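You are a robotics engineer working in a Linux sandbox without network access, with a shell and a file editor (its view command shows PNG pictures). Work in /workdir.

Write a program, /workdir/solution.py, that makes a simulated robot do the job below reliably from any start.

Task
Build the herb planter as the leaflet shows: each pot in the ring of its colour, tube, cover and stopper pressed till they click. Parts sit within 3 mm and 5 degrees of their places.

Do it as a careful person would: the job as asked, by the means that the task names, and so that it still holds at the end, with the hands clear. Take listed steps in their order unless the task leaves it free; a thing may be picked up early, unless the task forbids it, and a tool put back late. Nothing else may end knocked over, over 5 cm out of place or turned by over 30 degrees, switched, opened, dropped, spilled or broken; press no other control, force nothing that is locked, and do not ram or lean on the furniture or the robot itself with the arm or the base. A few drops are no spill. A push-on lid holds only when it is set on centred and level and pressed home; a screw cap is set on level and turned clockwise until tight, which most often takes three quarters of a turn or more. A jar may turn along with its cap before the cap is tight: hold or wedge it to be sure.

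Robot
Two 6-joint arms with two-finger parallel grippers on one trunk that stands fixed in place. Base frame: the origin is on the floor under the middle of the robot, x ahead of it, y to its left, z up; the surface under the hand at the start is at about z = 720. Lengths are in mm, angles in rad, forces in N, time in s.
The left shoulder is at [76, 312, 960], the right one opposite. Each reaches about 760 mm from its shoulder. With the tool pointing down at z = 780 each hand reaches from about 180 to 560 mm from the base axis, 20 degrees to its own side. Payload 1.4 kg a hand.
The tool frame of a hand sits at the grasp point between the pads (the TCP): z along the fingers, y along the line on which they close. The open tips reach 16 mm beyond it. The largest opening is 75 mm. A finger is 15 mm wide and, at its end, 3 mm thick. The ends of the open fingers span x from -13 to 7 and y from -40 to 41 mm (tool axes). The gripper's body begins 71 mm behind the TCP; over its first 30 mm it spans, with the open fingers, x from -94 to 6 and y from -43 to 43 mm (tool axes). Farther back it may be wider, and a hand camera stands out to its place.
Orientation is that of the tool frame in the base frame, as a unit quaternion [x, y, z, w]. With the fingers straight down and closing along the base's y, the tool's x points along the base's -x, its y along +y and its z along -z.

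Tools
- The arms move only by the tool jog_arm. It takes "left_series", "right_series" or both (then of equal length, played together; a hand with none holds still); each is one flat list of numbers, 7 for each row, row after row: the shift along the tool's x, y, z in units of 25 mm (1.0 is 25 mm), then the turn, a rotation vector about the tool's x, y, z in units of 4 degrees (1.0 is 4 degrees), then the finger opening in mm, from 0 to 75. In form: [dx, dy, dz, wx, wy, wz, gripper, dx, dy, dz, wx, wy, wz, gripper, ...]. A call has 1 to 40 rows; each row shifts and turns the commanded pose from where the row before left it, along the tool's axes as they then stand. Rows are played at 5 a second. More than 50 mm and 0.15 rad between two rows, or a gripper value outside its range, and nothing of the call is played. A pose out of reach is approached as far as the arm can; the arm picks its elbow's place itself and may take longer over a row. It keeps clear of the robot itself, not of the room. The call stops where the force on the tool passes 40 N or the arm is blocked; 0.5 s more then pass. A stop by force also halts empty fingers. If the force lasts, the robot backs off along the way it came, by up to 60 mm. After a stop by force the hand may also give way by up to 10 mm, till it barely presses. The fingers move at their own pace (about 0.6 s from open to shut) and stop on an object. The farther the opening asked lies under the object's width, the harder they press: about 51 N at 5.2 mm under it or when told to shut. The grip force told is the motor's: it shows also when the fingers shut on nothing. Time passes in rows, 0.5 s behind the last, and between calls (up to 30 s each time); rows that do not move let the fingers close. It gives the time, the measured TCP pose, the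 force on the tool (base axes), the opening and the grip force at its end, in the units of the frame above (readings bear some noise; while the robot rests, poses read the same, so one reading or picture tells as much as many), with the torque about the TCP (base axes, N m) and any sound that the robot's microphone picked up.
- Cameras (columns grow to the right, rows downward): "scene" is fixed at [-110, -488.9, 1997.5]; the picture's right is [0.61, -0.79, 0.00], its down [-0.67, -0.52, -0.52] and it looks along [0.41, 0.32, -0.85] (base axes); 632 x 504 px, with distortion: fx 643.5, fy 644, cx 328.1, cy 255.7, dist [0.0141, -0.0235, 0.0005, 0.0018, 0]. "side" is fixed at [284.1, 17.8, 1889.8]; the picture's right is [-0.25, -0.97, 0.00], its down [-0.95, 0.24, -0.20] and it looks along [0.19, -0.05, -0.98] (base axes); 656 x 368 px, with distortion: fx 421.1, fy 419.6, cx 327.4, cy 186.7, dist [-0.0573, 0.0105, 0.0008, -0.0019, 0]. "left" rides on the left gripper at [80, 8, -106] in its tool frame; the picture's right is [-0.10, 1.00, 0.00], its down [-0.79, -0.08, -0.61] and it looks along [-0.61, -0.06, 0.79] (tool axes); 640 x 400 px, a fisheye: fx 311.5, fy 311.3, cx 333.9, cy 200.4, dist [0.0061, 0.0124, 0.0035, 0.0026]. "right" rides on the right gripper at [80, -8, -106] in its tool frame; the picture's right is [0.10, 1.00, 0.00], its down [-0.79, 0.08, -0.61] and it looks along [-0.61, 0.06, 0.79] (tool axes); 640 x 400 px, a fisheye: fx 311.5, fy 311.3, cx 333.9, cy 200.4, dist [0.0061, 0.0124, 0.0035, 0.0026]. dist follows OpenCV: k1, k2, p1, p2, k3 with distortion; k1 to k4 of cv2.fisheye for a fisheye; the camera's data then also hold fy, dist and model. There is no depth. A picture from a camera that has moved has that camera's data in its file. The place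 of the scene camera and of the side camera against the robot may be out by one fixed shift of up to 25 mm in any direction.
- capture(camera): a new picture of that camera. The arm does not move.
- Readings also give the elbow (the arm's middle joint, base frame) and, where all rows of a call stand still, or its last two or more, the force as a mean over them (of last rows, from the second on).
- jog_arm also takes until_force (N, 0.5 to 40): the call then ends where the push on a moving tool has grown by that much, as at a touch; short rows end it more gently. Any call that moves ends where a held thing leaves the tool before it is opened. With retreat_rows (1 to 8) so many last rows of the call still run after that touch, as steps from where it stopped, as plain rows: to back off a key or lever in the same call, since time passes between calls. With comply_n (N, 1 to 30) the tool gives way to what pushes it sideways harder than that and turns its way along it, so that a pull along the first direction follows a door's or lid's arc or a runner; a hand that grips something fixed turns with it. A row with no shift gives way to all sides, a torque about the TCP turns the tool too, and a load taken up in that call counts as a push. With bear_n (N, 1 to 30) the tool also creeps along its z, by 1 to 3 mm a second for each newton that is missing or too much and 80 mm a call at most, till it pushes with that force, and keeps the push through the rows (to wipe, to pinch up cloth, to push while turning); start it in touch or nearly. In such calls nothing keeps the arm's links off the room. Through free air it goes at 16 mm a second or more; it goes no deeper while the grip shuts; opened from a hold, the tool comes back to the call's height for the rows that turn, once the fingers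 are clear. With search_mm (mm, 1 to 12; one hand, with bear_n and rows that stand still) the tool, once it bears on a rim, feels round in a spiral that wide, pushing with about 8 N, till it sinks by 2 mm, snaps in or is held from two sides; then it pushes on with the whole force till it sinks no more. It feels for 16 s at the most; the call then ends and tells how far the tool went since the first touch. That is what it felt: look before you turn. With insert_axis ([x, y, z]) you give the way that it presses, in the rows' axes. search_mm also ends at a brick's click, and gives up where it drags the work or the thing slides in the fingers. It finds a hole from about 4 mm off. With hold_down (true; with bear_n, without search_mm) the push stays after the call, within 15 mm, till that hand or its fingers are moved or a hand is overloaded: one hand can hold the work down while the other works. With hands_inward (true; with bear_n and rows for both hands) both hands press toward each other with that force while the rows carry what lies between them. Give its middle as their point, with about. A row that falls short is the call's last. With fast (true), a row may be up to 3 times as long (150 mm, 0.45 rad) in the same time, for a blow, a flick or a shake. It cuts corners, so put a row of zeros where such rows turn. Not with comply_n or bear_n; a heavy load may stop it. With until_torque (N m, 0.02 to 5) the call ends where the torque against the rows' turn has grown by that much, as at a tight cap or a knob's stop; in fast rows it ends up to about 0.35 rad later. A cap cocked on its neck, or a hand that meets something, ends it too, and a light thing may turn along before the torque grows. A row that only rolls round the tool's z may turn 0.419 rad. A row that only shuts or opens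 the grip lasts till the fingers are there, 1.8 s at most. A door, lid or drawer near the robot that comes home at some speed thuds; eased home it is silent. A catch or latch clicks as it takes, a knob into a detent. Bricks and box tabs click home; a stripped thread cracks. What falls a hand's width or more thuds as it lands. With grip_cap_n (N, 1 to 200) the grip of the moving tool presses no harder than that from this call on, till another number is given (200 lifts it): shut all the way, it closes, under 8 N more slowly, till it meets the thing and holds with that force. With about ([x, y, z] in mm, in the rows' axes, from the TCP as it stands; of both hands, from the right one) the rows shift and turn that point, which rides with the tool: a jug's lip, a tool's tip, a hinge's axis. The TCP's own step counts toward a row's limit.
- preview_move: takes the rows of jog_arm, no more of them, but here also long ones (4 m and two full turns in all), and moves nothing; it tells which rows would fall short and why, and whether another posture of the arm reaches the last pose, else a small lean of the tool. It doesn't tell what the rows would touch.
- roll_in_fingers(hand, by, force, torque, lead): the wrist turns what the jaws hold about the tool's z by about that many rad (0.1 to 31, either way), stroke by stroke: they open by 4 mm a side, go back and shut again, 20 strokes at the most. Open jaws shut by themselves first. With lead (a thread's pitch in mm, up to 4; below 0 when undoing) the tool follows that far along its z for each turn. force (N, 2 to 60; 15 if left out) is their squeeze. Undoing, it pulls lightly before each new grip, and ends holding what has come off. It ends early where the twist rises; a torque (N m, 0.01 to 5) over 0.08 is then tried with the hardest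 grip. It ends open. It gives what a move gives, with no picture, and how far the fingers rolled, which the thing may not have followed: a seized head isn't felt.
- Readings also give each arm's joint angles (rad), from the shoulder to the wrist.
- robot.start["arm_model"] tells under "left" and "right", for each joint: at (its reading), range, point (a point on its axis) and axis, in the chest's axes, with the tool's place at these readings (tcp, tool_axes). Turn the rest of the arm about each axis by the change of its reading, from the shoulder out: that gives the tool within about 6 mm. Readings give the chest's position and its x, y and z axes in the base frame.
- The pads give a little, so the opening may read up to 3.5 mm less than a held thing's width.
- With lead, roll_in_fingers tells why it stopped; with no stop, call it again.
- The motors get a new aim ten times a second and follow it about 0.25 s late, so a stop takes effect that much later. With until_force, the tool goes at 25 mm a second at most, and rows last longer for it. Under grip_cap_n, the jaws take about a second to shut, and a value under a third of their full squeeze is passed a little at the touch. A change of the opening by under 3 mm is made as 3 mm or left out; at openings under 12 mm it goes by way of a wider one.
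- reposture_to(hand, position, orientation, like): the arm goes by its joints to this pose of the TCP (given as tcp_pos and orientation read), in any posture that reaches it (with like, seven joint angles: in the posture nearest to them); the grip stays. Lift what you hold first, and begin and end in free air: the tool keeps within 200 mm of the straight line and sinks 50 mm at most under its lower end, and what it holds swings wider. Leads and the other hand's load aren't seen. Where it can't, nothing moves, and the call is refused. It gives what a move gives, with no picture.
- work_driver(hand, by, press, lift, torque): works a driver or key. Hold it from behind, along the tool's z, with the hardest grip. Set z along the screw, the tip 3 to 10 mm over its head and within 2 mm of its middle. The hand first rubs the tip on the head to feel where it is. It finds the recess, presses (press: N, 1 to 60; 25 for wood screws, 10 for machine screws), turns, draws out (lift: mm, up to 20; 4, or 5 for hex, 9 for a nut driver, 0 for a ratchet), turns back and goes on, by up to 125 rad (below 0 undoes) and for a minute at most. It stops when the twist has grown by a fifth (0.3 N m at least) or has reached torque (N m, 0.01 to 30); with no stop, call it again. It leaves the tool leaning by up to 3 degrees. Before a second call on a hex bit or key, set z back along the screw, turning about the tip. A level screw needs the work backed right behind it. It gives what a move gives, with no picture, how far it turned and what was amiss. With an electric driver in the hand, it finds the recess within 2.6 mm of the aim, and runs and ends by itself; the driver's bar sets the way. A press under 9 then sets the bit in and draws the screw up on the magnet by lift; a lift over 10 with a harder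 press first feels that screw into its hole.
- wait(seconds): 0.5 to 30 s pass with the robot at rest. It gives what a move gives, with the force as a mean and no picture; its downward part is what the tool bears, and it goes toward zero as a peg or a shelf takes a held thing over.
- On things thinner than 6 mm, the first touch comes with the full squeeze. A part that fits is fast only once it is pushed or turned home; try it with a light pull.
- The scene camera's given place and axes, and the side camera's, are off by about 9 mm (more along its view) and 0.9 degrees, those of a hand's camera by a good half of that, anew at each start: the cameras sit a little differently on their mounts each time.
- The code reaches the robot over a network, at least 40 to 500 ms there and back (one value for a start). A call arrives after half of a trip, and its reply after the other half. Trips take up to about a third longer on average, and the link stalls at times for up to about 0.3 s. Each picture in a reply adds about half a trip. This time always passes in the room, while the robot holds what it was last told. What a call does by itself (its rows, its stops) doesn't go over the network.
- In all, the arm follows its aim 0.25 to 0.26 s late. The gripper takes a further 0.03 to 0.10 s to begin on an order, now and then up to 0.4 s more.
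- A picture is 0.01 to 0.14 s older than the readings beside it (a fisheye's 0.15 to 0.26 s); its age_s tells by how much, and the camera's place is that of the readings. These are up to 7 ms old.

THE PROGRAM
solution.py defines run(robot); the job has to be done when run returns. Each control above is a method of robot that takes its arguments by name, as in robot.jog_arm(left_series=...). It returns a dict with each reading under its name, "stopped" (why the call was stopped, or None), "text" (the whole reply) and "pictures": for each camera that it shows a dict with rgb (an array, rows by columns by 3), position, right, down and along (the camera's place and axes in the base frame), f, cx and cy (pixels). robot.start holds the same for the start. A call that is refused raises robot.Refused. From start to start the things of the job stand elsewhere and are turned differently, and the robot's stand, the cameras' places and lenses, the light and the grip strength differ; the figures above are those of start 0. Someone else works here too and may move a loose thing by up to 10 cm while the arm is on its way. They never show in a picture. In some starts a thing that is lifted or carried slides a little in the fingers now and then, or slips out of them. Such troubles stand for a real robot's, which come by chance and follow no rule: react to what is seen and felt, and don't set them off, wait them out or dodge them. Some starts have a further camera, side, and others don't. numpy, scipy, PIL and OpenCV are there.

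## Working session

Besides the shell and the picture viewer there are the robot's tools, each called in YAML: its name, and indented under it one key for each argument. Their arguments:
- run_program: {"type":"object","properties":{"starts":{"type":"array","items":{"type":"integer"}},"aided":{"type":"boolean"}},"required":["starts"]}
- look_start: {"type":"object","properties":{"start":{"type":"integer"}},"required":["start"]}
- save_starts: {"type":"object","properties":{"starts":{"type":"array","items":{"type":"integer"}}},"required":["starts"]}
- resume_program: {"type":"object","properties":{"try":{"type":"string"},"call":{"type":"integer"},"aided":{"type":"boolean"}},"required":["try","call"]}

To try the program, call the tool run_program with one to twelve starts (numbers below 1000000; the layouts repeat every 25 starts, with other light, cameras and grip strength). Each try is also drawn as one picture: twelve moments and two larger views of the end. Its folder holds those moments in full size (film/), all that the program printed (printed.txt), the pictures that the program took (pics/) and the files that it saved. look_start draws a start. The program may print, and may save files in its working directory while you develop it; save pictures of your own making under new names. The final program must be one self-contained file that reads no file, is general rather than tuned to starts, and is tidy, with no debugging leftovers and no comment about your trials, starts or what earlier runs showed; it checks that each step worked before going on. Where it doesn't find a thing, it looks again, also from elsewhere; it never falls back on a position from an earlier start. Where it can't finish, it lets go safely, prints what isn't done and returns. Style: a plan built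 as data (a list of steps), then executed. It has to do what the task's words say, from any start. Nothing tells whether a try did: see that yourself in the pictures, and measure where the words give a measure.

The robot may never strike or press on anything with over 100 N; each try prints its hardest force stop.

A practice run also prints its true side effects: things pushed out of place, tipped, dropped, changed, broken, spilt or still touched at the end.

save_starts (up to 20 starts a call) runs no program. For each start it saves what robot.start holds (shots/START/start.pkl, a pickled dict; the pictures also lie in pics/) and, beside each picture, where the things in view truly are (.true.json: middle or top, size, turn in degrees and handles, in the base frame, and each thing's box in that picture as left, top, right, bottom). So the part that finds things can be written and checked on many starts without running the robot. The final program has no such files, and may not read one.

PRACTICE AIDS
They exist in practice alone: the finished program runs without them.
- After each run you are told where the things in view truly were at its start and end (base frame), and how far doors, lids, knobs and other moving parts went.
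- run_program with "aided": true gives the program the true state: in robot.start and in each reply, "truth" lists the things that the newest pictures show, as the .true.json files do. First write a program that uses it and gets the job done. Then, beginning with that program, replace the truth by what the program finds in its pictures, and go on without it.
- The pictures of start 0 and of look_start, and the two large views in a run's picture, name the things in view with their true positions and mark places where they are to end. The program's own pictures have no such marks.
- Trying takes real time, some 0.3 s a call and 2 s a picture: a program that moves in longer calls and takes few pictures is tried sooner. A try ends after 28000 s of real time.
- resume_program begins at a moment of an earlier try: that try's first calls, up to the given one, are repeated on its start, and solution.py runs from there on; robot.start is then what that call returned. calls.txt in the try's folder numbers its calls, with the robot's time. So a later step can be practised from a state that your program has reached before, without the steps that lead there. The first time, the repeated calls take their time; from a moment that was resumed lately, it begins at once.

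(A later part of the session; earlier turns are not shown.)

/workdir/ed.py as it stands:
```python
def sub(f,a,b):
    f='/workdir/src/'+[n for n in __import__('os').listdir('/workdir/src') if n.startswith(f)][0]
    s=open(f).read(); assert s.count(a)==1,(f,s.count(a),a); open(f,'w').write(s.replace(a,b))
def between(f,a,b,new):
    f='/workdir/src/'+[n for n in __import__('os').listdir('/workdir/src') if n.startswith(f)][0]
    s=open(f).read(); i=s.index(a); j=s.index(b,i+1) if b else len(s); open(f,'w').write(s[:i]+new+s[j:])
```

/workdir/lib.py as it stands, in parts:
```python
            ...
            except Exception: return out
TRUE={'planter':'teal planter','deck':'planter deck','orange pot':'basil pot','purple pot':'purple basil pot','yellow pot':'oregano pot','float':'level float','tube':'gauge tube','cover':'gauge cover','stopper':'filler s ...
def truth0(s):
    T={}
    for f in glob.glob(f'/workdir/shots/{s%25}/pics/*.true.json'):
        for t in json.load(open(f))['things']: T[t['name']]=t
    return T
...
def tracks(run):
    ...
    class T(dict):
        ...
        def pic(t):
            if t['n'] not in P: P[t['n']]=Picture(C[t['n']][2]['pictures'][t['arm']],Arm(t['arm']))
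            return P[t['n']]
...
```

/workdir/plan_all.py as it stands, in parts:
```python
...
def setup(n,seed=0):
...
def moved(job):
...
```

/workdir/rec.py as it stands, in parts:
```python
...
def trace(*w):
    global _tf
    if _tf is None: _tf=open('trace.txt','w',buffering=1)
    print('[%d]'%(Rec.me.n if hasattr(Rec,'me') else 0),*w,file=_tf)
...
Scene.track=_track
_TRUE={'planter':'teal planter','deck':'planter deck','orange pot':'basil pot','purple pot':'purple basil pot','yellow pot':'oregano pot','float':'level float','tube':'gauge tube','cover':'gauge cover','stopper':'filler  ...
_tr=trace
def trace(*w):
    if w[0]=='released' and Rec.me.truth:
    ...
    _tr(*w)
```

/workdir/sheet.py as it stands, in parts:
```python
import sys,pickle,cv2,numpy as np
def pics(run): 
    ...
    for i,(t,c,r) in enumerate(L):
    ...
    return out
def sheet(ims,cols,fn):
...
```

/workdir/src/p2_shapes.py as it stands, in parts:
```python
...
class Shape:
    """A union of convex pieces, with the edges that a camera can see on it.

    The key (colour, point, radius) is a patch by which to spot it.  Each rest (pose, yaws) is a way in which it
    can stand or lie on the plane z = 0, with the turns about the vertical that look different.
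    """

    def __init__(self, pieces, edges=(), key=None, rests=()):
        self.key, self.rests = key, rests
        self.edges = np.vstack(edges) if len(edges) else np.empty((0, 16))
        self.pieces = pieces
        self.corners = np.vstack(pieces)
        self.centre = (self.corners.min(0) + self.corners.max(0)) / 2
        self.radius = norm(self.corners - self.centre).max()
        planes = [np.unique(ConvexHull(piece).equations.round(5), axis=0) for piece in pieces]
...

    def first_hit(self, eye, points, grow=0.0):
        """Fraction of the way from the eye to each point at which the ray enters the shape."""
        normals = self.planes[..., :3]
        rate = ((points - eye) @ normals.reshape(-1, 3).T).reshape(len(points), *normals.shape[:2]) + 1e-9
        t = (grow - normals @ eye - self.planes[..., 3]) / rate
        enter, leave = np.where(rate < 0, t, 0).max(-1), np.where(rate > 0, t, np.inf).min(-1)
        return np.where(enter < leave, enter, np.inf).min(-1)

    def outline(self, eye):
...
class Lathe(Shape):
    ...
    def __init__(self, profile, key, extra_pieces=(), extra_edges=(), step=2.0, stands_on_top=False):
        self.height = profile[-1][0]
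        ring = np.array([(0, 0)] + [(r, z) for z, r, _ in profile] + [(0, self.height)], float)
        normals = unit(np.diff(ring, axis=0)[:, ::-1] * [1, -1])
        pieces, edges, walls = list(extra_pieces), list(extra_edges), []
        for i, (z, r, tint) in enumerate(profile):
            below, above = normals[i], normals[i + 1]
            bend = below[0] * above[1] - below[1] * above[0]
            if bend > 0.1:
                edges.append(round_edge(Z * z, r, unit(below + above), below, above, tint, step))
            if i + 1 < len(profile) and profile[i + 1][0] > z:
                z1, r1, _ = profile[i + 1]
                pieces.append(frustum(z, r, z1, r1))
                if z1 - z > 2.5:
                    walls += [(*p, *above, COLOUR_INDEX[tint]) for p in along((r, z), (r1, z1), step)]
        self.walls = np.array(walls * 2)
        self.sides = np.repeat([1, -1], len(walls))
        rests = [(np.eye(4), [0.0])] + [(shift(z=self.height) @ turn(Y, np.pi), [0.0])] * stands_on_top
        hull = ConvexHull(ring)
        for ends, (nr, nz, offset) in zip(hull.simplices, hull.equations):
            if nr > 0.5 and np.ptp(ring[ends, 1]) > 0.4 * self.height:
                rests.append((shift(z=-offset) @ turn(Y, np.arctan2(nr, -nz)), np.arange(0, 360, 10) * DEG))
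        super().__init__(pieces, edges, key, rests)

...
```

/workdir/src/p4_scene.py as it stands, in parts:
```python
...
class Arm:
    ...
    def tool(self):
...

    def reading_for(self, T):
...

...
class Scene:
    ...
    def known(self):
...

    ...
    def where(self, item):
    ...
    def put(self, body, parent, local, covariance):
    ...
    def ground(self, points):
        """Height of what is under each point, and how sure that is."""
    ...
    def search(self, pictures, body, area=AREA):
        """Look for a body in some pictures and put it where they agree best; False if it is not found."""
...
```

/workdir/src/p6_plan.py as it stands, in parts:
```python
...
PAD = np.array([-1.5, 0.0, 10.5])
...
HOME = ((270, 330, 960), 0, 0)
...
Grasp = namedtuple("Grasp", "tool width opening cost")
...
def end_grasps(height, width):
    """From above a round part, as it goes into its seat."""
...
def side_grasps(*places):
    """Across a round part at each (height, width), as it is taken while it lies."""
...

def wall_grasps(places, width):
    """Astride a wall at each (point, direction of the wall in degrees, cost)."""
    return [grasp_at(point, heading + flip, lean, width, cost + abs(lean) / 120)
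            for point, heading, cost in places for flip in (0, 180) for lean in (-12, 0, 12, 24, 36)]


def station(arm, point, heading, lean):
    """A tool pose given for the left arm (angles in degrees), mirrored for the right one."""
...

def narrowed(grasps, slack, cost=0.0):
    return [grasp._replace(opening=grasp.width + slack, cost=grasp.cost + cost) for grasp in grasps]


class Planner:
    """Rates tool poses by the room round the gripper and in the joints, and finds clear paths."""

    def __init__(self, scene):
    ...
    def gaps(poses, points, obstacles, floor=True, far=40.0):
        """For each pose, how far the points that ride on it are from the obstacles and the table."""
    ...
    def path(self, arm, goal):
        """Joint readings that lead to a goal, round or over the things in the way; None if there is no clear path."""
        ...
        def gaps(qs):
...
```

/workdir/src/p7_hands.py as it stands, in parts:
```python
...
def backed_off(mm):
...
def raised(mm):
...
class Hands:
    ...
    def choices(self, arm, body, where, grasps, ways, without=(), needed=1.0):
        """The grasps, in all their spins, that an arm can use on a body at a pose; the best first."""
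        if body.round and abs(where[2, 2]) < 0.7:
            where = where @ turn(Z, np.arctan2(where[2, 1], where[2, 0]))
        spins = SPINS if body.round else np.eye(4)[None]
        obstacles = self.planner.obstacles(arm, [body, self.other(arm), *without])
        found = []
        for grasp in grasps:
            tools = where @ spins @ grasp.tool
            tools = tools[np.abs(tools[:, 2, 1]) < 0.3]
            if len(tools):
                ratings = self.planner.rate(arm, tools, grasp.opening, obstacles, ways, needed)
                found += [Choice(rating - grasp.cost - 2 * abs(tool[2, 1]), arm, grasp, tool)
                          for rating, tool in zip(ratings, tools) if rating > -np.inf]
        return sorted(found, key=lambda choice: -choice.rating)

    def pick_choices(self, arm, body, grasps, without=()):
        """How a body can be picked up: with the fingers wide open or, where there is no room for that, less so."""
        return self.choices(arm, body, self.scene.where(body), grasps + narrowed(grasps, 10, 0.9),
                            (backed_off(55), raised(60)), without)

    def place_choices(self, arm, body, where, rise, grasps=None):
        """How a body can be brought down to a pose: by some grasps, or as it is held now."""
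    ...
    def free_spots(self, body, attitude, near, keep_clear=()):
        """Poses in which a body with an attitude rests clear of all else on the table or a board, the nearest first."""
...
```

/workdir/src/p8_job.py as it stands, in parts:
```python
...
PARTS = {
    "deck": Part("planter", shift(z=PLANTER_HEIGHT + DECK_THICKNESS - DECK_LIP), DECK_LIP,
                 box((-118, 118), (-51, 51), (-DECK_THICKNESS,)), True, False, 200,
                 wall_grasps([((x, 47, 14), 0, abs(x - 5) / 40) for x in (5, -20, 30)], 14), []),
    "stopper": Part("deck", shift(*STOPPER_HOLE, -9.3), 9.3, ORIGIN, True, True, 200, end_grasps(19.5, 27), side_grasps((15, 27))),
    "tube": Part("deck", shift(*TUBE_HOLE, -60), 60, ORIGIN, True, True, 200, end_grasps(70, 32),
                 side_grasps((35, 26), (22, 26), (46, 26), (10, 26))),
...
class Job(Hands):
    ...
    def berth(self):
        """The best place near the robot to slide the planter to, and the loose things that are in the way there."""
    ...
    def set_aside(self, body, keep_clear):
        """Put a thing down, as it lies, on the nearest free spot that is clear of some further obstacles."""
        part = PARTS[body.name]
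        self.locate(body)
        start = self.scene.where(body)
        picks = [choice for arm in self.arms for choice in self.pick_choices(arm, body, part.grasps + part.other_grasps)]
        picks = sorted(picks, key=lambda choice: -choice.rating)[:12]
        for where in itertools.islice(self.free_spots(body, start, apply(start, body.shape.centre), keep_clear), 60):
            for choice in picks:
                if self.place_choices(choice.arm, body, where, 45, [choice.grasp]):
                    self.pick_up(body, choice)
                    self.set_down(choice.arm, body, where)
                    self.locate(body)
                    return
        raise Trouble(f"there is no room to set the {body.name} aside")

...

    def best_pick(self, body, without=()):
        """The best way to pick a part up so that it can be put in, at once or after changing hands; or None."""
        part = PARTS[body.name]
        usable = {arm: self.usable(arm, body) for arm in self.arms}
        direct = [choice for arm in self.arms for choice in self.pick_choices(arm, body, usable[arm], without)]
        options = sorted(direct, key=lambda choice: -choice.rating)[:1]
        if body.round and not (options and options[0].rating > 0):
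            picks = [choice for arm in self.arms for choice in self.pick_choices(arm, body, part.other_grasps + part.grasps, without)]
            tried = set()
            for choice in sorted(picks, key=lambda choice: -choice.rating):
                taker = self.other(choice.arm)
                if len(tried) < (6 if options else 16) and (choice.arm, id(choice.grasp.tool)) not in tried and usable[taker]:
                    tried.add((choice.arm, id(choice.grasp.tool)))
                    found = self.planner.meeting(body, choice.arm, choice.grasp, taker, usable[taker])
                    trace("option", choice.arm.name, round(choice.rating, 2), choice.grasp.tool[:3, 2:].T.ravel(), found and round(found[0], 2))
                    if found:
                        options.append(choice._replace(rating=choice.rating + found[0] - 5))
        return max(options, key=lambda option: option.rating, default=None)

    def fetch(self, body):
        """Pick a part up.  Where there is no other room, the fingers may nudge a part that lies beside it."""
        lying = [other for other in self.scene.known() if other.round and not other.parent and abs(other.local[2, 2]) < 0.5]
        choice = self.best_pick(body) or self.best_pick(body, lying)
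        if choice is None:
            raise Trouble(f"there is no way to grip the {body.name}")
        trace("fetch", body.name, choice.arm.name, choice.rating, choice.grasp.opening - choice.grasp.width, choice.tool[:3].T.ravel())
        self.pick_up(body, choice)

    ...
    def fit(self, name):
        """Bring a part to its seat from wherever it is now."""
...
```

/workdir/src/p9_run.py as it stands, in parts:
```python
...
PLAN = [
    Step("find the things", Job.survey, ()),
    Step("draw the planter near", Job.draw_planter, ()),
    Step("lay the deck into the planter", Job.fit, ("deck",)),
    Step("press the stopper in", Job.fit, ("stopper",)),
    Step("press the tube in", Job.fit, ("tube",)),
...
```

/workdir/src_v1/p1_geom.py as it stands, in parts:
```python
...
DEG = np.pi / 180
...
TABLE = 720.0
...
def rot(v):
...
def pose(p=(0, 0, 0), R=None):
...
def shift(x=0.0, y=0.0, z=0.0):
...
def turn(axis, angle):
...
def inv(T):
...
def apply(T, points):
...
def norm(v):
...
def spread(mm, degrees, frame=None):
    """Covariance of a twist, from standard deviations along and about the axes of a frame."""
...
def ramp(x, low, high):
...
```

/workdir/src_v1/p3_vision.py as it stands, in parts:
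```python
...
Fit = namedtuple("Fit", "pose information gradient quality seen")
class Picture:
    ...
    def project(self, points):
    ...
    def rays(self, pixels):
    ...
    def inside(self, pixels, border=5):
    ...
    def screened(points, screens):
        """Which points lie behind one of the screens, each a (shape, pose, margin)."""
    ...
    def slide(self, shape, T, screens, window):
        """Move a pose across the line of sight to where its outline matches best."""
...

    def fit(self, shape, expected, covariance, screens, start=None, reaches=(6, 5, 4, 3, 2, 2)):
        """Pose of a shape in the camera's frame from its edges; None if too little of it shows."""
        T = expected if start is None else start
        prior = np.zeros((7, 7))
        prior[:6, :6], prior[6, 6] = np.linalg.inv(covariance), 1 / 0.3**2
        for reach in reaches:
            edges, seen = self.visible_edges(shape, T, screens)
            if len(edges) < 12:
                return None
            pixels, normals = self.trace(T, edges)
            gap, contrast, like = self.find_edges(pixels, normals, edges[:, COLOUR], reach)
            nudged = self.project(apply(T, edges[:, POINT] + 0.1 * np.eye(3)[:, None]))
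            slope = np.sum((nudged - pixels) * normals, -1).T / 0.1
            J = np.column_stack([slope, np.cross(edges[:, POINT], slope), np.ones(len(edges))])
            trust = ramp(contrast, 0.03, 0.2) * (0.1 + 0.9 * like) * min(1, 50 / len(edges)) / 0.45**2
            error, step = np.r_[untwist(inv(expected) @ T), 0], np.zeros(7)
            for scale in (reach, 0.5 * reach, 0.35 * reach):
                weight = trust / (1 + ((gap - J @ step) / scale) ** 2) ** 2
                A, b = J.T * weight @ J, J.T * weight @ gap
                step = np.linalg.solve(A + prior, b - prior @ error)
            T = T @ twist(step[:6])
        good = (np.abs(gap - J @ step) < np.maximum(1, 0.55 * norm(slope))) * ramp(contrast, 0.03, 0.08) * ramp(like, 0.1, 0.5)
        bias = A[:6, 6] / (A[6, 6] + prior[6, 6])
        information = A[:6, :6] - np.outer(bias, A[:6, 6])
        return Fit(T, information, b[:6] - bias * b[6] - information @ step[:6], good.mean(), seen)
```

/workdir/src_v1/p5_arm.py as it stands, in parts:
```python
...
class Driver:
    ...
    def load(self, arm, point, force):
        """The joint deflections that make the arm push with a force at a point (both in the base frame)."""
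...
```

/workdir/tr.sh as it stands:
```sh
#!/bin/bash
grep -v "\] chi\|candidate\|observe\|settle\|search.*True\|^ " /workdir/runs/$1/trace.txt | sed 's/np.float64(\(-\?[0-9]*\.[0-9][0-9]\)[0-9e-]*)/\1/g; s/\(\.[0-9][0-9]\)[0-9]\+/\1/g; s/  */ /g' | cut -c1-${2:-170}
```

```bash
cd /workdir && export OMP_NUM_THREADS=1; cat > sh.py <<'E'
from lib import *
import sys
def normals_seen(shape, eye, points, grow):
    normals = shape.planes[..., :3]
    rate = ((points - eye) @ normals.reshape(-1, 3).T).reshape(len(points), *normals.shape[:2]) + 1e-9
    t = (grow - normals @ eye - shape.planes[..., 3]) / rate
    entry=np.where(rate < 0, t, 0); enter, leave = entry.max(-1), np.where(rate > 0, t, np.inf).min(-1)
    depth=np.where(enter < leave, enter, np.inf); piece=depth.argmin(-1); i=np.arange(len(points))
    return normals[piece, entry[i,piece].argmax(-1)], depth.min(-1)
def shading(pic,shape,T,screens,img=False):
    c=apply(T,shape.centre); uv=pic.project(c); r=shape.radius*pic.focal[0]/norm(c)
    g=np.linspace(-r,r,40); px=(uv+np.array(list(itertools.product(g,g)))).astype(np.float32)
    pts=pic.rays(px)*norm(c); back=inv(T)
    n,d=normals_seen(shape,back[:3,3],apply(back,pts),0)
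    pad=np.isfinite(d).reshape(40,40).astype(np.uint8); ok=cv2.erode(pad,np.ones((5,5),np.uint8)).ravel()>0
    ok&=pic.inside(px)&~pic.screened(pts,screens)
    if ok.sum()<100: return None
    I=np.log(cv2.remap(pic.rgb,px[None],None,cv2.INTER_LINEAR)[0].mean(-1)+10)
    n=np.stack([cv2.GaussianBlur(n[:,k].reshape(40,40),(0,0),max(.5,.8*20/r)).ravel() for k in range(3)],1)
    A=np.c_[np.ones(len(n)),n]; w=np.linalg.lstsq(A[ok],I[ok],rcond=None)[0]; res=I[ok]-A[ok]@w
    R2=1-res.var()/(I[ok].var()+.02**2)
    if img:
        f=lambda v: cv2.resize(np.clip((np.where(ok,v,I[ok].mean())-I[ok].mean())*200+128,0,255).reshape(40,40).T.astype(np.uint8),(120,120),interpolation=0)
        return R2,np.dstack([np.vstack([f(I),f(A@w)])]*3)
    return R2
if __name__=='__main__':
  ims=[];rows=[]
  for run in sys.argv[1:]:
    out=[]
    for t in tracks(run):
        if t['name']!='stopper' or t['parent'] or not t['q'] or t['q']<.75: continue
        sh=t['shape']; pic=t.pic; T=t['T']; c=apply(T,sh.centre)
        if norm(c)>330: continue
        res=[]
        flip=pose(sh.centre)@turn(X,np.pi)@pose(-sh.centre)
        up=T if (T[:3,2]@c)<0 else T@flip
        for U in (up,up@flip):
            S=spread(4,1,pose(sh.centre)); f=pic.fit(sh,U,S,t['scr'],pic.slide(sh,U,t['scr'],8))
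            res.append((f.quality,shading(pic,sh,f.pose,t['scr'],True)) if f else None)
        if all(res) and all(r[1] for r in res):
            out.append('%d:%.2f/%.2f %.2f/%.2f'%(t['n'],res[0][0],res[1][0],res[0][1][0],res[1][1][0])); ims.append(np.hstack([r[1][1] for r in res])); rows.append([res[0][0],res[1][0],res[0][1][0],res[1][1][0]])
    print(run,len(out),' | '.join(out[::max(1,len(out)//5)]))
  rows=np.array(rows); print(len(rows),(rows[:,0]>rows[:,1]).mean(),(rows[:,2]>rows[:,3]).mean(),rows.mean(0))
  sheet([ims[i] for i in np.unique(np.linspace(0,len(ims)-1,15).astype(int))],5,'v/a.jpg')
E
python sh.py 021_start0 021_start7 021_start1 021_start5 020_start0 020_start5 020_start7
```

```text
021_start0 13 42:0.96/0.93 0.96/0.07 | 288:0.88/0.90 0.93/0.16 | 295:1.00/0.97 0.74/0.16 | 302:0.86/0.90 0.94/0.18 | 309:0.98/0.95 0.82/0.16 | 316:0.90/0.89 0.96/0.16 | 323:1.00/0.97 0.83/0.15
021_start7 12 305:0.91/0.92 0.91/0.25 | 313:0.93/0.97 0.95/0.25 | 320:0.90/0.84 0.93/0.23 | 327:0.86/0.94 0.88/0.29 | 334:0.88/0.92 0.93/0.25 | 341:0.88/0.92 0.87/0.29
021_start1 3 866:0.92/0.88 0.85/0.19 | 869:0.97/0.87 0.86/0.25 | 877:0.89/0.61 0.55/0.41
021_start5 0 
020_start0 5 42:0.96/0.92 0.96/0.08 | 42:0.54/0.74 0.53/0.53 | 577:0.94/0.78 0.84/0.11 | 661:0.97/0.76 0.90/0.08 | 669:1.00/0.75 0.85/0.07
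020_start5 6 174:0.95/0.95 0.86/0.29 | 174:0.97/0.95 0.85/0.28 | 178:0.97/0.86 0.83/0.22 | 181:0.95/0.82 0.84/0.33 | 185:0.86/0.79 0.71/0.04 | 191:0.92/0.81 0.71/0.04
020_start7 7 41:0.83/0.90 0.96/0.19 | 41:0.90/0.91 0.94/0.29 | 270:0.84/0.89 0.83/0.28 | 274:0.92/0.95 0.89/0.17 | 278:0.93/0.85 0.92/0.20 | 281:0.94/0.83 0.86/0.26 | 287:0.92/0.80 0.78/0.32
46 0.5434782608695652 1.0 [0.91 0.88 0.87 0.2 ]
```

View /workdir/v/a.jpg

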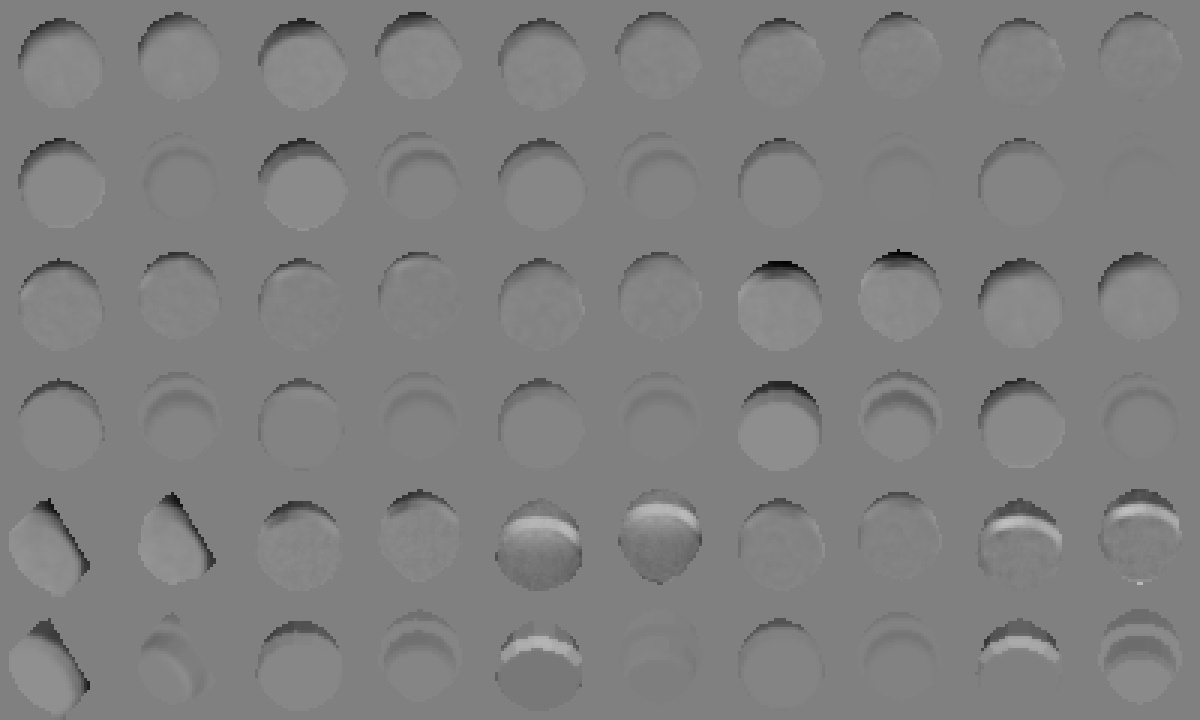

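```bash
cd /workdir && export OMP_NUM_THREADS=1; cat ed.py; python - <<'E'
from ed import *
sub('p2','''    def first_hit(self, eye, points, grow=0.0):
        """Fraction of the way from the eye to each point at which the ray enters the shape."""
        normals = self.planes[..., :3]
        rate = ((points - eye) @ normals.reshape(-1, 3).T).reshape(len(points), *normals.shape[:2]) + 1e-9
        t = (grow - normals @ eye - self.planes[..., 3]) / rate
        enter, leave = np.where(rate < 0, t, 0).max(-1), np.where(rate > 0, t, np.inf).min(-1)
        return np.where(enter < leave, enter, np.inf).min(-1)
''','''    def crossings(self, eye, points, grow=0.0):
        """Fractions of the way from the eye to each point at which the ray passes each face inward and enters each piece."""
        normals = self.planes[..., :3]
        rate = ((points - eye) @ normals.reshape(-1, 3).T).reshape(len(points), *normals.shape[:2]) + 1e-9
        t = (grow - normals @ eye - self.planes[..., 3]) / rate
        faces = np.where(rate < 0, t, 0)
        enter, leave = faces.max(-1), np.where(rate > 0, t, np.inf).min(-1)
        return faces, np.where(enter < leave, enter, np.inf)

    def first_hit(self, eye, points, grow=0.0):
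        return self.crossings(eye, points, grow)[1].min(-1)

    def normals_seen(self, eye, points):
        faces, pieces = self.crossings(eye, points)
        piece = pieces.argmin(-1)
        return self.planes[piece, faces[np.arange(len(points)), piece].argmax(-1), :3] * np.isfinite(pieces).any(-1)[:, None]
''')
sub('p2','''    can stand or lie on the plane z = 0, with the turns about the vertical that look different.
    """
''','''    can stand or lie on the plane z = 0, with the turns about the vertical that look different.  A stubby shape has
    much the same outline either way up, so its shading counts too.
    """

    stubby = False
''')
sub('p2','''        self.height = profile[-1][0]
''','''        self.height = profile[-1][0]
        self.stubby = self.height < 2 * max(r for _, r, _ in profile)
''')
sub('p3','''    def fit(self, shape, expected''','''    def shading(self, shape, T, screens, size=40):
        """From 0 to 1, how well the brightness within a shape's outline follows the directions of its faces."""
        centre, back = apply(T, shape.centre), inv(T)
        radius = shape.radius * self.focal[0] / norm(centre)
        pixels = self.project(centre) + np.array(list(itertools.product(np.linspace(-radius, radius, size), repeat=2)))
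        points = self.rays(pixels) * norm(centre)
        normals = shape.normals_seen(back[:3, 3], apply(back, points)).reshape(size, size, 3)
        used = cv2.erode(normals.any(-1).astype(np.uint8), np.ones((5, 5), np.uint8)).ravel() > 0
        used &= self.inside(pixels) & ~self.screened(points, screens)
        if used.sum() < 100:
            return 0.5
        light = np.log(cv2.remap(self.rgb, pixels[None, used].astype(np.float32), None, cv2.INTER_LINEAR)[0].mean(-1) + 10)
        normals = cv2.GaussianBlur(normals, (0, 0), max(0.5, 0.4 * size / radius)).reshape(-1, 3)[used]
        terms = np.column_stack([normals, np.ones(len(normals))])
        unexplained = light - terms @ np.linalg.lstsq(terms, light, rcond=None)[0]
        return 1 - unexplained.var() / (light.var() + 0.02**2)

    def fit(self, shape, expected''')
sub('p3','''        return Fit(T, information, b[:6] - bias * b[6] - information @ step[:6], good.mean(), seen)''',
'''        quality = good.mean() * (0.8 + 0.2 * ramp(self.shading(shape, T, screens), 0.25, 0.7) if shape.stubby else 1)
        return Fit(T, information, b[:6] - bias * b[6] - information @ step[:6], quality, seen)''')
E
cat > dbg1.py <<'E'
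from plan_all import *
def dbg(n,name):
    job=setup(n); sc=job.scene; moved(job)
    for step in PLAN[2:]:
        nm=step.arguments[0]
        if nm==name: break
        sc.put(sc[nm],sc[PARTS[nm].host],PARTS[nm].seat,0)
    b=sc[name]; part=PARTS[name]; W=b.local; c=apply(W,b.shape.centre)
    print(n,name,c,W[:3,2],'r',norm(c[:2]-[60,300*np.sign(c[1])]))
    lying=[o for o in sc.known() if o.round and not o.parent and abs(o.local[2,2])<.5]
    for wo in ((),lying):
        picks=[c for arm in job.arms for c in job.pick_choices(arm,b,part.other_grasps+part.grasps,wo)]
        print('  picks',len(picks),[(c.arm.name[0],round(c.rating,1),c.grasp.tool[2,2].round(2)) for c in picks[:6]])
    return job,b,picks
if __name__=='__main__':
    for n,name in ((2,'stopper'),(6,'tube'),(8,'tube'),(11,'tube'),(21,'tube'),(20,'orange pot')): dbg(n,name)
E
python dbg1.py | sed 's/np.float64//g'
```

```text
def sub(f,a,b):
    f='/workdir/src/'+[n for n in __import__('os').listdir('/workdir/src') if n.startswith(f)][0]
    s=open(f).read(); assert s.count(a)==1,(f,s.count(a),a); open(f,'w').write(s.replace(a,b))
def between(f,a,b,new):
    f='/workdir/src/'+[n for n in __import__('os').listdir('/workdir/src') if n.startswith(f)][0]
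    s=open(f).read(); i=s.index(a); j=s.index(b,i+1) if b else len(s); open(f,'w').write(s[:i]+new+s[j:])
2 stopper [619.  156.  733.5] [ 0.39 -0.92  0.  ] r 577.249512775888
  picks 0 []
  picks 0 []
6 tube [ 578.  -546.   743.1] [-0.55  0.83  0.05] r 573.4457254178463
  picks 2 [('r', (0.6), (-0.59)), ('r', (-0.3), (-0.59))]
  picks 2 [('r', (0.6), (-0.59)), ('r', (-0.3), (-0.59))]
8 tube [ 509.  -379.   743.1] [-0.42  0.91  0.05] r 455.8969181733958
  picks 0 []
  picks 0 []
11 tube [ 535.  -368.   743.1] [0.98 0.18 0.05] r 479.8426825533552
  picks 0 []
  picks 0 []
no truth pot board
21 tube [ 671.  -372.   743.1] [-0.79 -0.61  0.05] r 615.2276001611111
  picks 0 []
  picks 0 []
20 orange pot [418.    74.   747.46] [-0.18  0.97  0.19] r 423.3674526932839
  picks 0 []
  picks 0 []
```

```bash
cd /workdir && export OMP_NUM_THREADS=1; python - <<'E'
from lib import *
import re,os
for d in sorted(os.listdir('runs')):
    f=f'runs/{d}/trace.txt'
    if not os.path.exists(f): continue
    n=int(d.split('start')[1]); T=truth0(n)
    for l in open(f):
        m=re.search(r'search (tube|cover|stopper|\w+ pot) True \[(.*)\]',l)
        if m and l.startswith('[4'):
            v=np.array(m[2].split(),float); t=T[TRUE[m[1]]]
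            if abs(v[2])<.5 and d[:3]>='019': print(d,m[1],round(np.degrees(np.arctan2(v[1],v[0]))),t['yaw'],t['tilt'])
print(json.load(open(glob.glob('/workdir/shots/2/pics/*scene.true.json')[0])).keys())
for n in (2,8,11,20):
    for k,t in truth0(n).items():
        if t.get('tilt',0)>30: print(n,t)
E
cat rs.py; ls runs
```

```text
# replay the survey of a run and show the arms' estimated errors
from lib import *
import sys
def survey(run,verbose=True):
    arms=[Arm('right'),Arm('left')]; sc=Scene(arms,things()); P=[]; C=calls(run)
    for k,a,r in C:
        if 'time_s' in r:
            for arm in arms: sc.follow(arm,joints_from_reading(arm.side,r[arm.name+'_joint angles'])); arm.opening=r[arm.name+'_gripper_width']
        if k=='capture':
            P.append(Picture(r['pictures'][a['camera']],arms[a['camera']=='left']))
            if len(P) in (5,10): [sc.calibrate(p) for p in P[-5:]]
            if len(P)==10: break
    T=truth0(int(run.split('start')[1]))
    for b in sc.bodies.values():
        if b.shape.key:
            f=sc.search(P,b,b.area); t=T[TRUE[b.name]]
            if verbose: print('%-11s'%b.name,f,f and (apply(sc.where(b),b.shape.centre)-t['centre']).round(),*[np.degrees(a.error[:6]).round(1) for a in arms])
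    return sc,P,T
if __name__=='__main__':
    for run in sys.argv[1:]: print(run); survey(run)
006_start1
007_start1
007_start2
008_start1
009_start12
009_start22
009_start26
010_start22
012_start11
012_start14
012_start2
012_start22
013_start0
014_start1
014_start3
015_start4
015_start7
016_start0
016_start1
017_start0
018_start0
019_start0
020_start0
020_start1
020_start5
020_start7
021_start0
021_start1
021_start5
021_start7Traceback (most recent call last):
  File "<stdin>", line 10, in <module>
ValueError: could not convert string to float: '['
```

```bash
cd /workdir && export OMP_NUM_THREADS=1; python - <<'E'
from lib import *
import re,os
for d in sorted(os.listdir('runs')):
    f=f'runs/{d}/trace.txt'
    if not os.path.exists(f) or d[:3]<'019': continue
    n=int(d.split('start')[1]); T=truth0(n)
    for l in open(f):
        m=re.search(r'search (tube|cover|stopper|\w+ pot) True \[(.*)\]',l)
        if m and l.startswith('[4'):
            v=np.array(m[2].replace('[','').replace(']','').split(),float); t=T[TRUE[m[1]]]
            if abs(v[2])<.5: print(d,m[1],round(np.degrees(np.arctan2(v[1],v[0]))),t['yaw'],t['tilt'])
for n in (2,8,11,20):
    for k,t in truth0(n).items():
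        if t.get('tilt',0)>30: print(n,t)
E
```

```text
020_start0 cover -20 162.0 90
020_start0 tube -124 -33.0 88
020_start1 cover 91 -100.0 90
020_start1 tube 77 160.0 88
020_start5 cover -147 -55.0 90
020_start5 tube 31 -87.0 98
020_start5 stopper 29 -150.0 0
020_start7 cover 92 -96.0 90
020_start7 tube -55 35.0 88
021_start0 cover -20 162.0 90
021_start0 tube -124 -33.0 88
021_start1 cover 84 -100.0 90
021_start1 tube 70 160.0 88
021_start1 stopper 0 -83.0 0
021_start5 cover -147 -55.0 90
021_start5 tube 31 -87.0 98
021_start7 cover 91 -96.0 90
021_start7 tube -55 35.0 88
2 {'name': 'gauge tube', 'centre': [530.0, -368.0, 745.0], 'size': [32.0, 30.0, 86.0], 'yaw': 119.0, 'tilt': 88, 'foot_top_z': [728.0, 761.0], 'box': [28, 220, 63, 257]}
2 {'name': 'gauge cover', 'centre': [480.0, -250.0, 747.0], 'size': [34.0, 34.0, 49.0], 'yaw': -107.0, 'tilt': 90, 'foot_top_z': [730.0, 764.0], 'box': [53, 206, 82, 225]}
2 {'name': 'filler stopper', 'centre': [619.0, 156.0, 733.0], 'size': [27.0, 27.0, 23.0], 'yaw': -28.0, 'tilt': 65, 'foot_top_z': [714.0, 752.0], 'box': [282, 243, 298, 259]}
8 {'name': 'oregano pot', 'centre': [347.0, 106.0, 747.0], 'size': [54.0, 54.0, 92.0], 'yaw': 9.0, 'tilt': 79, 'foot_top_z': [711.0, 783.0], 'box': [280, 78, 363, 133]}
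8 {'name': 'gauge tube', 'centre': [509.0, -379.0, 745.0], 'size': [32.0, 30.0, 86.0], 'yaw': 144.0, 'tilt': 88, 'foot_top_z': [728.0, 761.0], 'box': [81, 208, 110, 237]}
8 {'name': 'gauge cover', 'centre': [440.0, -289.0, 747.0], 'size': [34.0, 34.0, 49.0], 'yaw': -38.0, 'tilt': 90, 'foot_top_z': [730.0, 764.0], 'box': [90, 174, 111, 207]}
11 {'name': 'basil pot', 'centre': [687.0, 237.0, 747.0], 'size': [54.0, 54.0, 95.0], 'yaw': 80.0, 'tilt': 79, 'foot_top_z': [702.0, 792.0], 'box': [338, 247, 372, 301]}
11 {'name': 'oregano pot', 'centre': [391.0, 108.0, 746.0], 'size': [54.0, 54.0, 92.0], 'yaw': -166.0, 'tilt': 79, 'foot_top_z': [701.0, 791.0], 'box': [184, 89, 268, 145]}
11 {'name': 'gauge tube', 'centre': [535.0, -368.0, 745.0], 'size': [32.0, 30.0, 86.0], 'yaw': -46.0, 'tilt': 88, 'foot_top_z': [728.0, 761.0], 'box': [16, 213, 58, 246]}
11 {'name': 'gauge cover', 'centre': [590.0, -379.0, 747.0], 'size': [34.0, 34.0, 49.0], 'yaw': 144.0, 'tilt': 90, 'foot_top_z': [730.0, 764.0], 'box': [40, 240, 57, 264]}
20 {'name': 'basil pot', 'centre': [418.0, 74.0, 746.0], 'size': [54.0, 54.0, 95.0], 'yaw': -165.0, 'tilt': 79, 'foot_top_z': [701.0, 792.0], 'box': [160, 124, 244, 176]}
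20 {'name': 'gauge tube', 'centre': [407.0, -367.0, 745.0], 'size': [32.0, 30.0, 86.0], 'yaw': 56.0, 'tilt': 88, 'foot_top_z': [728.0, 761.0], 'box': [-10, 149, 13, 197]}
20 {'name': 'gauge cover', 'centre': [573.0, -281.0, 747.0], 'size': [34.0, 34.0, 49.0], 'yaw': 124.0, 'tilt': 90, 'foot_top_z': [730.0, 764.0], 'box': [59, 229, 81, 258]}
```

```bash
cd /workdir && export OMP_NUM_THREADS=1; cat > maps.py <<'E'
from plan_all import *
COL={'planter':(0,150,150),'deck':(190,140,80),'orange pot':(255,120,0),'purple pot':(130,40,170),'yellow pot':(220,200,0),'float':(255,0,0),'cover':(120,160,255),'tube':(255,255,255),'stopper':(0,60,255),'cups':(40,40,40)}
def top(sc,t='',k=.36):
    im=np.full((int(600*k),int(1100*k),3),200,np.uint8); f=lambda p:np.c_[(450-p[:,1])*k,(780-p[:,0])*k].astype(np.int32)
    for b in sorted(sc.known(),key=lambda b:'board' not in b.name):
        for pc in b.shape.pieces: cv2.fillConvexPoly(im,cv2.convexHull(f(apply(sc.where(b),pc))),COL.get(b.name,(110,115,130)) if pc[:,2].max()<20 or b.name!='deck' else (120,80,30))
    return lab(im,t)
if __name__=='__main__':
    sheet([top(setup(n).scene,str(n)) for n in range(25)],5,'v/a.jpg')
E
python maps.py
```

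```text
no truth pot board
```

View /workdir/v/a.jpg

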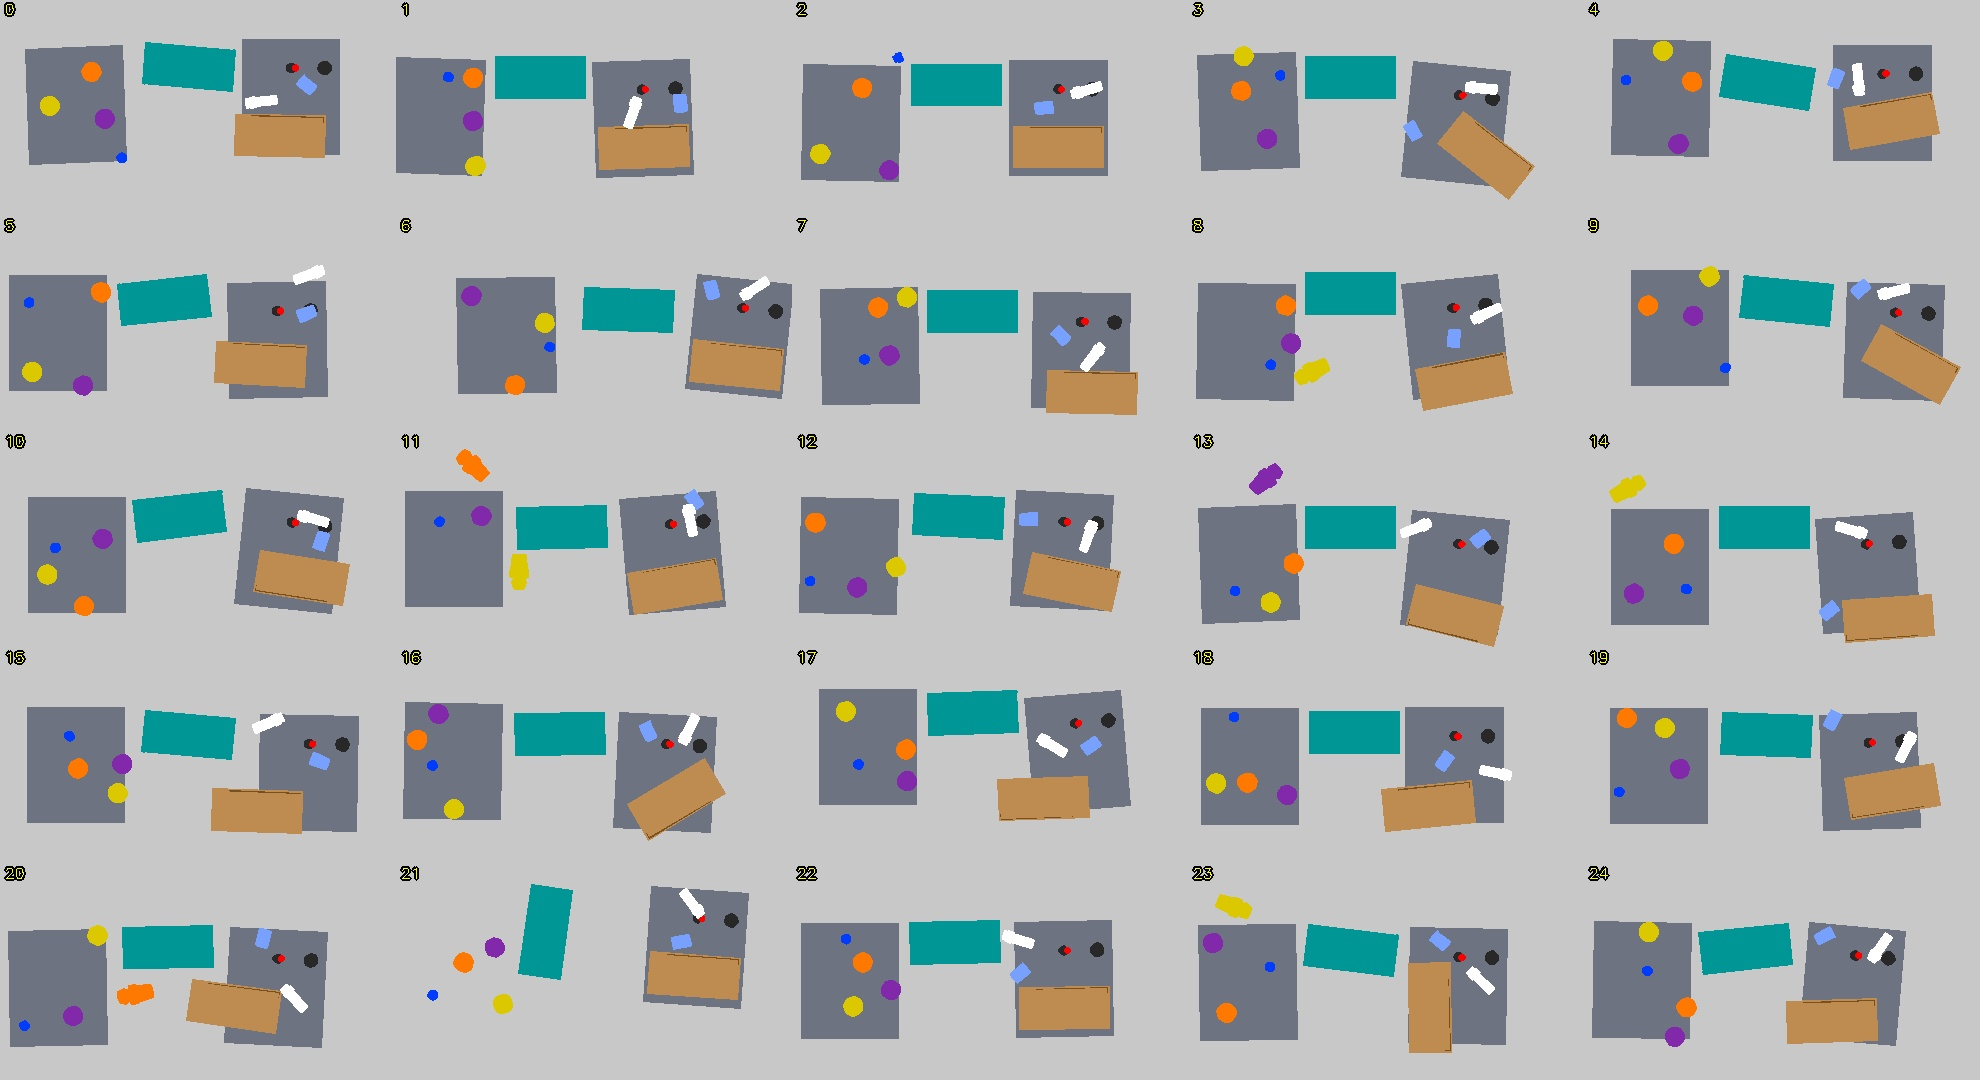

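```bash
cd /workdir && export OMP_NUM_THREADS=1; python - <<'E'
from ed import *
sub('p6','''def narrowed(grasps, slack, cost=0.0):
    return [grasp._replace(opening=grasp.width + slack, cost=grasp.cost + cost) for grasp in grasps]
''','''def narrowed(grasps, slack, cost=0.0):
    return [grasp._replace(opening=grasp.width + slack, cost=grasp.cost + cost) for grasp in grasps]


def shallower(grasps, mm):
    return [grasp._replace(tool=grasp.tool @ shift(z=-mm)) for grasp in grasps]
''')
sub('p6','''def wall_grasps(''','''def lengthwise_grasps(length):
    """From end to end of a short round part."""
    return [Grasp(shift(z=length / 2) @ turn(X, np.pi / 2) @ pose(-PAD), length, length + 18, 0.6)]


def wall_grasps(''')
sub('p7','np.abs(tools[:, 2, 1]) < 0.3]','np.abs(tools[:, 2, 1]) < 0.72]')
sub('p7','''        """How a body can be picked up: with the fingers wide open or, where there is no room for that, less so."""
        return self.choices(arm, body, self.scene.where(body), grasps + narrowed(grasps, 10, 0.9),
                            (backed_off(55), raised(60)), without)
''','''        """How a body can be picked up: with the fingers wide open or, where there is no room for that, less so."""
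        where = self.scene.where(body)
        cramped = narrowed(shallower(grasps, 2.5), 8, 1.5) if abs(where[2, 2]) < 0.7 else []
        return self.choices(arm, body, where, grasps + narrowed(grasps, 10, 0.9) + cramped, (backed_off(55), raised(60)), without)
''')
sub('p8','end_grasps(19.5, 27), side_grasps((15, 27))),','end_grasps(19.5, 27),\n                    side_grasps((15, 27)) + lengthwise_grasps(23)),')
sub('p8','''        choice = self.best_pick(body) or self.best_pick(body, lying)
''','''        choice = self.best_pick(body) or self.best_pick(body, lying) or next(iter(self.picks(body, lying)), None)
''')
sub('p8','''    def best_pick(self, body, without=()):''','''    def picks(self, body, without=()):
        """All the ways in which a free hand can pick a part up, the best first."""
        part = PARTS[body.name]
        return sorted((choice for arm in self.arms if arm not in self.grasps
                       for choice in self.pick_choices(arm, body, part.other_grasps + part.grasps, without)),
                      key=lambda choice: -choice.rating)

    def best_pick(self, body, without=()):''')
sub('p8','''        part = PARTS[body.name]
        usable = {arm''','''        usable = {arm''')
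sub('p8','''            picks = [choice for arm in self.arms for choice in self.pick_choices(arm, body, part.other_grasps + part.grasps, without)]
            tried = set()
            for choice in sorted(picks, key=lambda choice: -choice.rating):
''','''            tried = set()
            for choice in self.picks(body, without):
''')
E
cat > plan_all.py <<'E'
# offline check of the planning on layouts, from the true places (lying parts get a random direction); seed>0 also displaces things
from lib import *
import sys,time
class Fake:
    Refused=Exception
    def __init__(s,n): s.start=pickle.load(open(f'/workdir/shots/{n%25}/start.pkl','rb'))
def setup(n,seed=0):
    rng=np.random.default_rng(seed*100+n); job=Job(Fake(n)); sc=job.scene; T=truth0(n)
    T.setdefault('herb pot board',dict(centre=[470,260,725],yaw=-90,tilt=0,foot_top_z=[720,730]))
    for arm in job.arms: arm.joints=arm.reading_for(station(arm,*HOME)); arm.grip=arm.opening=75
    for name in ['pot board','parts board','cups','planter','deck','float','tube','cover','orange pot','purple pot','yellow pot','stopper']:
        b=sc[name]
        if name=='cups': sc.put(b,sc['parts board'],np.eye(4),0); continue
        t=T[TRUE[name]]; best=(-99,None)
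        for k in range(60):
            c=np.array(t['centre']); z0=t['foot_top_z'][0]
            if seed and name not in('float','deck','planter') and not b.fixed: c=c+rng.uniform(0,70)*rot(Z*rng.uniform(0,7))@X
            if b.round and 60<t['tilt']<120:
                a=(t['yaw']-90)*DEG if name=='tube' and t['tilt']==88 and not seed else rng.uniform(0,6.28)
                R=turn(Z,a)@b.shape.rests[-1][0]
            else: R=turn(Z,t['yaw']*DEG)@b.shape.rests[0][0]
            m=apply(R,b.shape.centre); W=pose((c[0]-m[0],c[1]-m[1],TABLE if b.floor else sc.ground(c[None])[0][0]))@R
            g=job.planner.gaps(W[None],b.shape.points,[(o.shape,sc.where(o)) for o in sc.known() if 'board' not in o.name],False)[0]
            if g>best[0]: best=(g,W)
            if g>(5 if seed else -1) or not b.round or name=='float': break
        sc.put(b,None,best[1],0)
    return job
def moved(job):
    sc=job.scene; pl=sc['planter']; notes=[]
    for _ in range(5):
        start=pl.local; goal,bl=job.berth(); bl=[b for b in bl if b.name!='deck']
        if not bl: break
        b=bl[0]; st=sc.where(b); ok=False; picks=job.picks(b)[:12]
        for where in itertools.islice(job.free_spots(b,st,apply(st,b.shape.centre),[(pl.shape,T) for T in between(start,goal,16)]),60):
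            if any(job.place_choices(c.arm,b,where,45,[c.grasp]) for c in picks): b.local=where; ok=True; break
        notes.append('aside %s %s'%(b.name,ok or 'NONE'))
        if not ok: break
    pl.local=goal; notes.append('%d,%d'%tuple(goal[:2,3]))
    return notes
if __name__=='__main__':
  seed=int(sys.argv[1])
  for n in map(int,sys.argv[2:]):
    job=setup(n,seed); sc=job.scene; t0=time.time(); out=moved(job)
    for step in PLAN[2:]:
        name=step.arguments[0]; b=sc[name]
        lying=[o for o in sc.known() if o.round and not o.parent and abs(o.local[2,2])<.5]
        c=job.best_pick(b); how=''
        if c is None: c=job.best_pick(b,lying); how='!'
        if c is None: c=next(iter(job.picks(b,lying)),None); how='PUT'
        if c is None or how or c.rating<-1:
            m=apply(b.local,b.shape.centre)
            out.append('%s:%s@%d,%d'%(name[:4],'NONE' if c is None else '%s%s%.1f'%(c.arm.name[0],how,c.rating),*m[:2]))
        sc.put(b,sc[PARTS[name].host],PARTS[name].seat,0)
        if name=='deck': b.top=798
    print(n,*out,'%ds'%(time.time()-t0),flush=True)
E
(python plan_all.py 0 $(seq 0 24) > /tmp/a.txt 2>&1 &  python plan_all.py 1 $(seq 0 24) > /tmp/b.txt 2>&1; wait); paste -d'|' /tmp/a.txt /tmp/b.txt
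```

```text
0 375,-46 10s|0 375,-46 13s
1 375,38 14s|1 440,50 11s
2 375,-10 stop:l-3.1@619,156 13s|2 375,-10 stop:NONE@651,175 13s
3 375,2 12s|3 375,2 tube:r-1.5@592,-381 8s
4 375,-46 12s|4 375,-46 12s
5 375,14 tube:r-1.7@616,-408 11s|5 375,2 9s
6 375,-130 tube:r-3.7@578,-546 11s|6 375,-130 tube:r-2.4@644,-526 11s
7 375,-46 13s|7 375,-46 13s
8 aside yellow pot True 375,-10 20s|8 aside purple pot True 440,2 14s
9 375,-130 11s|9 375,-106 tube:NONE@606,-425 12s
10 375,-46 tube:r!-2.2@539,-420 12s|10 375,-46 tube:r-1.5@480,-448 12s
11 aside yellow pot True 375,-10 tube:r-3.5@535,-368 oran:NONE@687,237 18s|11 aside yellow pot True 375,-10 cove:r-2.1@618,-415 oran:l-2.9@736,263 18s
12 375,-10 tube:r-4.0@489,-373 13s|12 375,-22 13s
13 375,2 19s|13 375,-10 purp:l-1.2@710,214 15s
14 375,-58 yell:l-1.5@623,328 12s|14 375,-58 17s
15 375,-94 14s|15 375,-94 10s
16 375,2 11s|16 375,2 12s
17 375,-70 14s|17 375,-58 10s
18 375,-10 14s|18 375,-10 13s
19 375,-34 11s|19 375,-34 12s
20 aside orange pot True 375,-10 20s|20 aside orange pot True 375,-34 19s
21 395,-70 tube:r-3.1@671,-372 12s|21 395,-70 8s
22 375,-10 14s|22 aside cover True 375,-34 tube:r-1.1@582,-185 15s
23 375,2 yell:l-2.8@661,322 11s|23 375,2 yell:l-3.1@667,308 15s
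24 375,-10 tube:r-1.1@547,-372 9s|24 375,-10 13s
```

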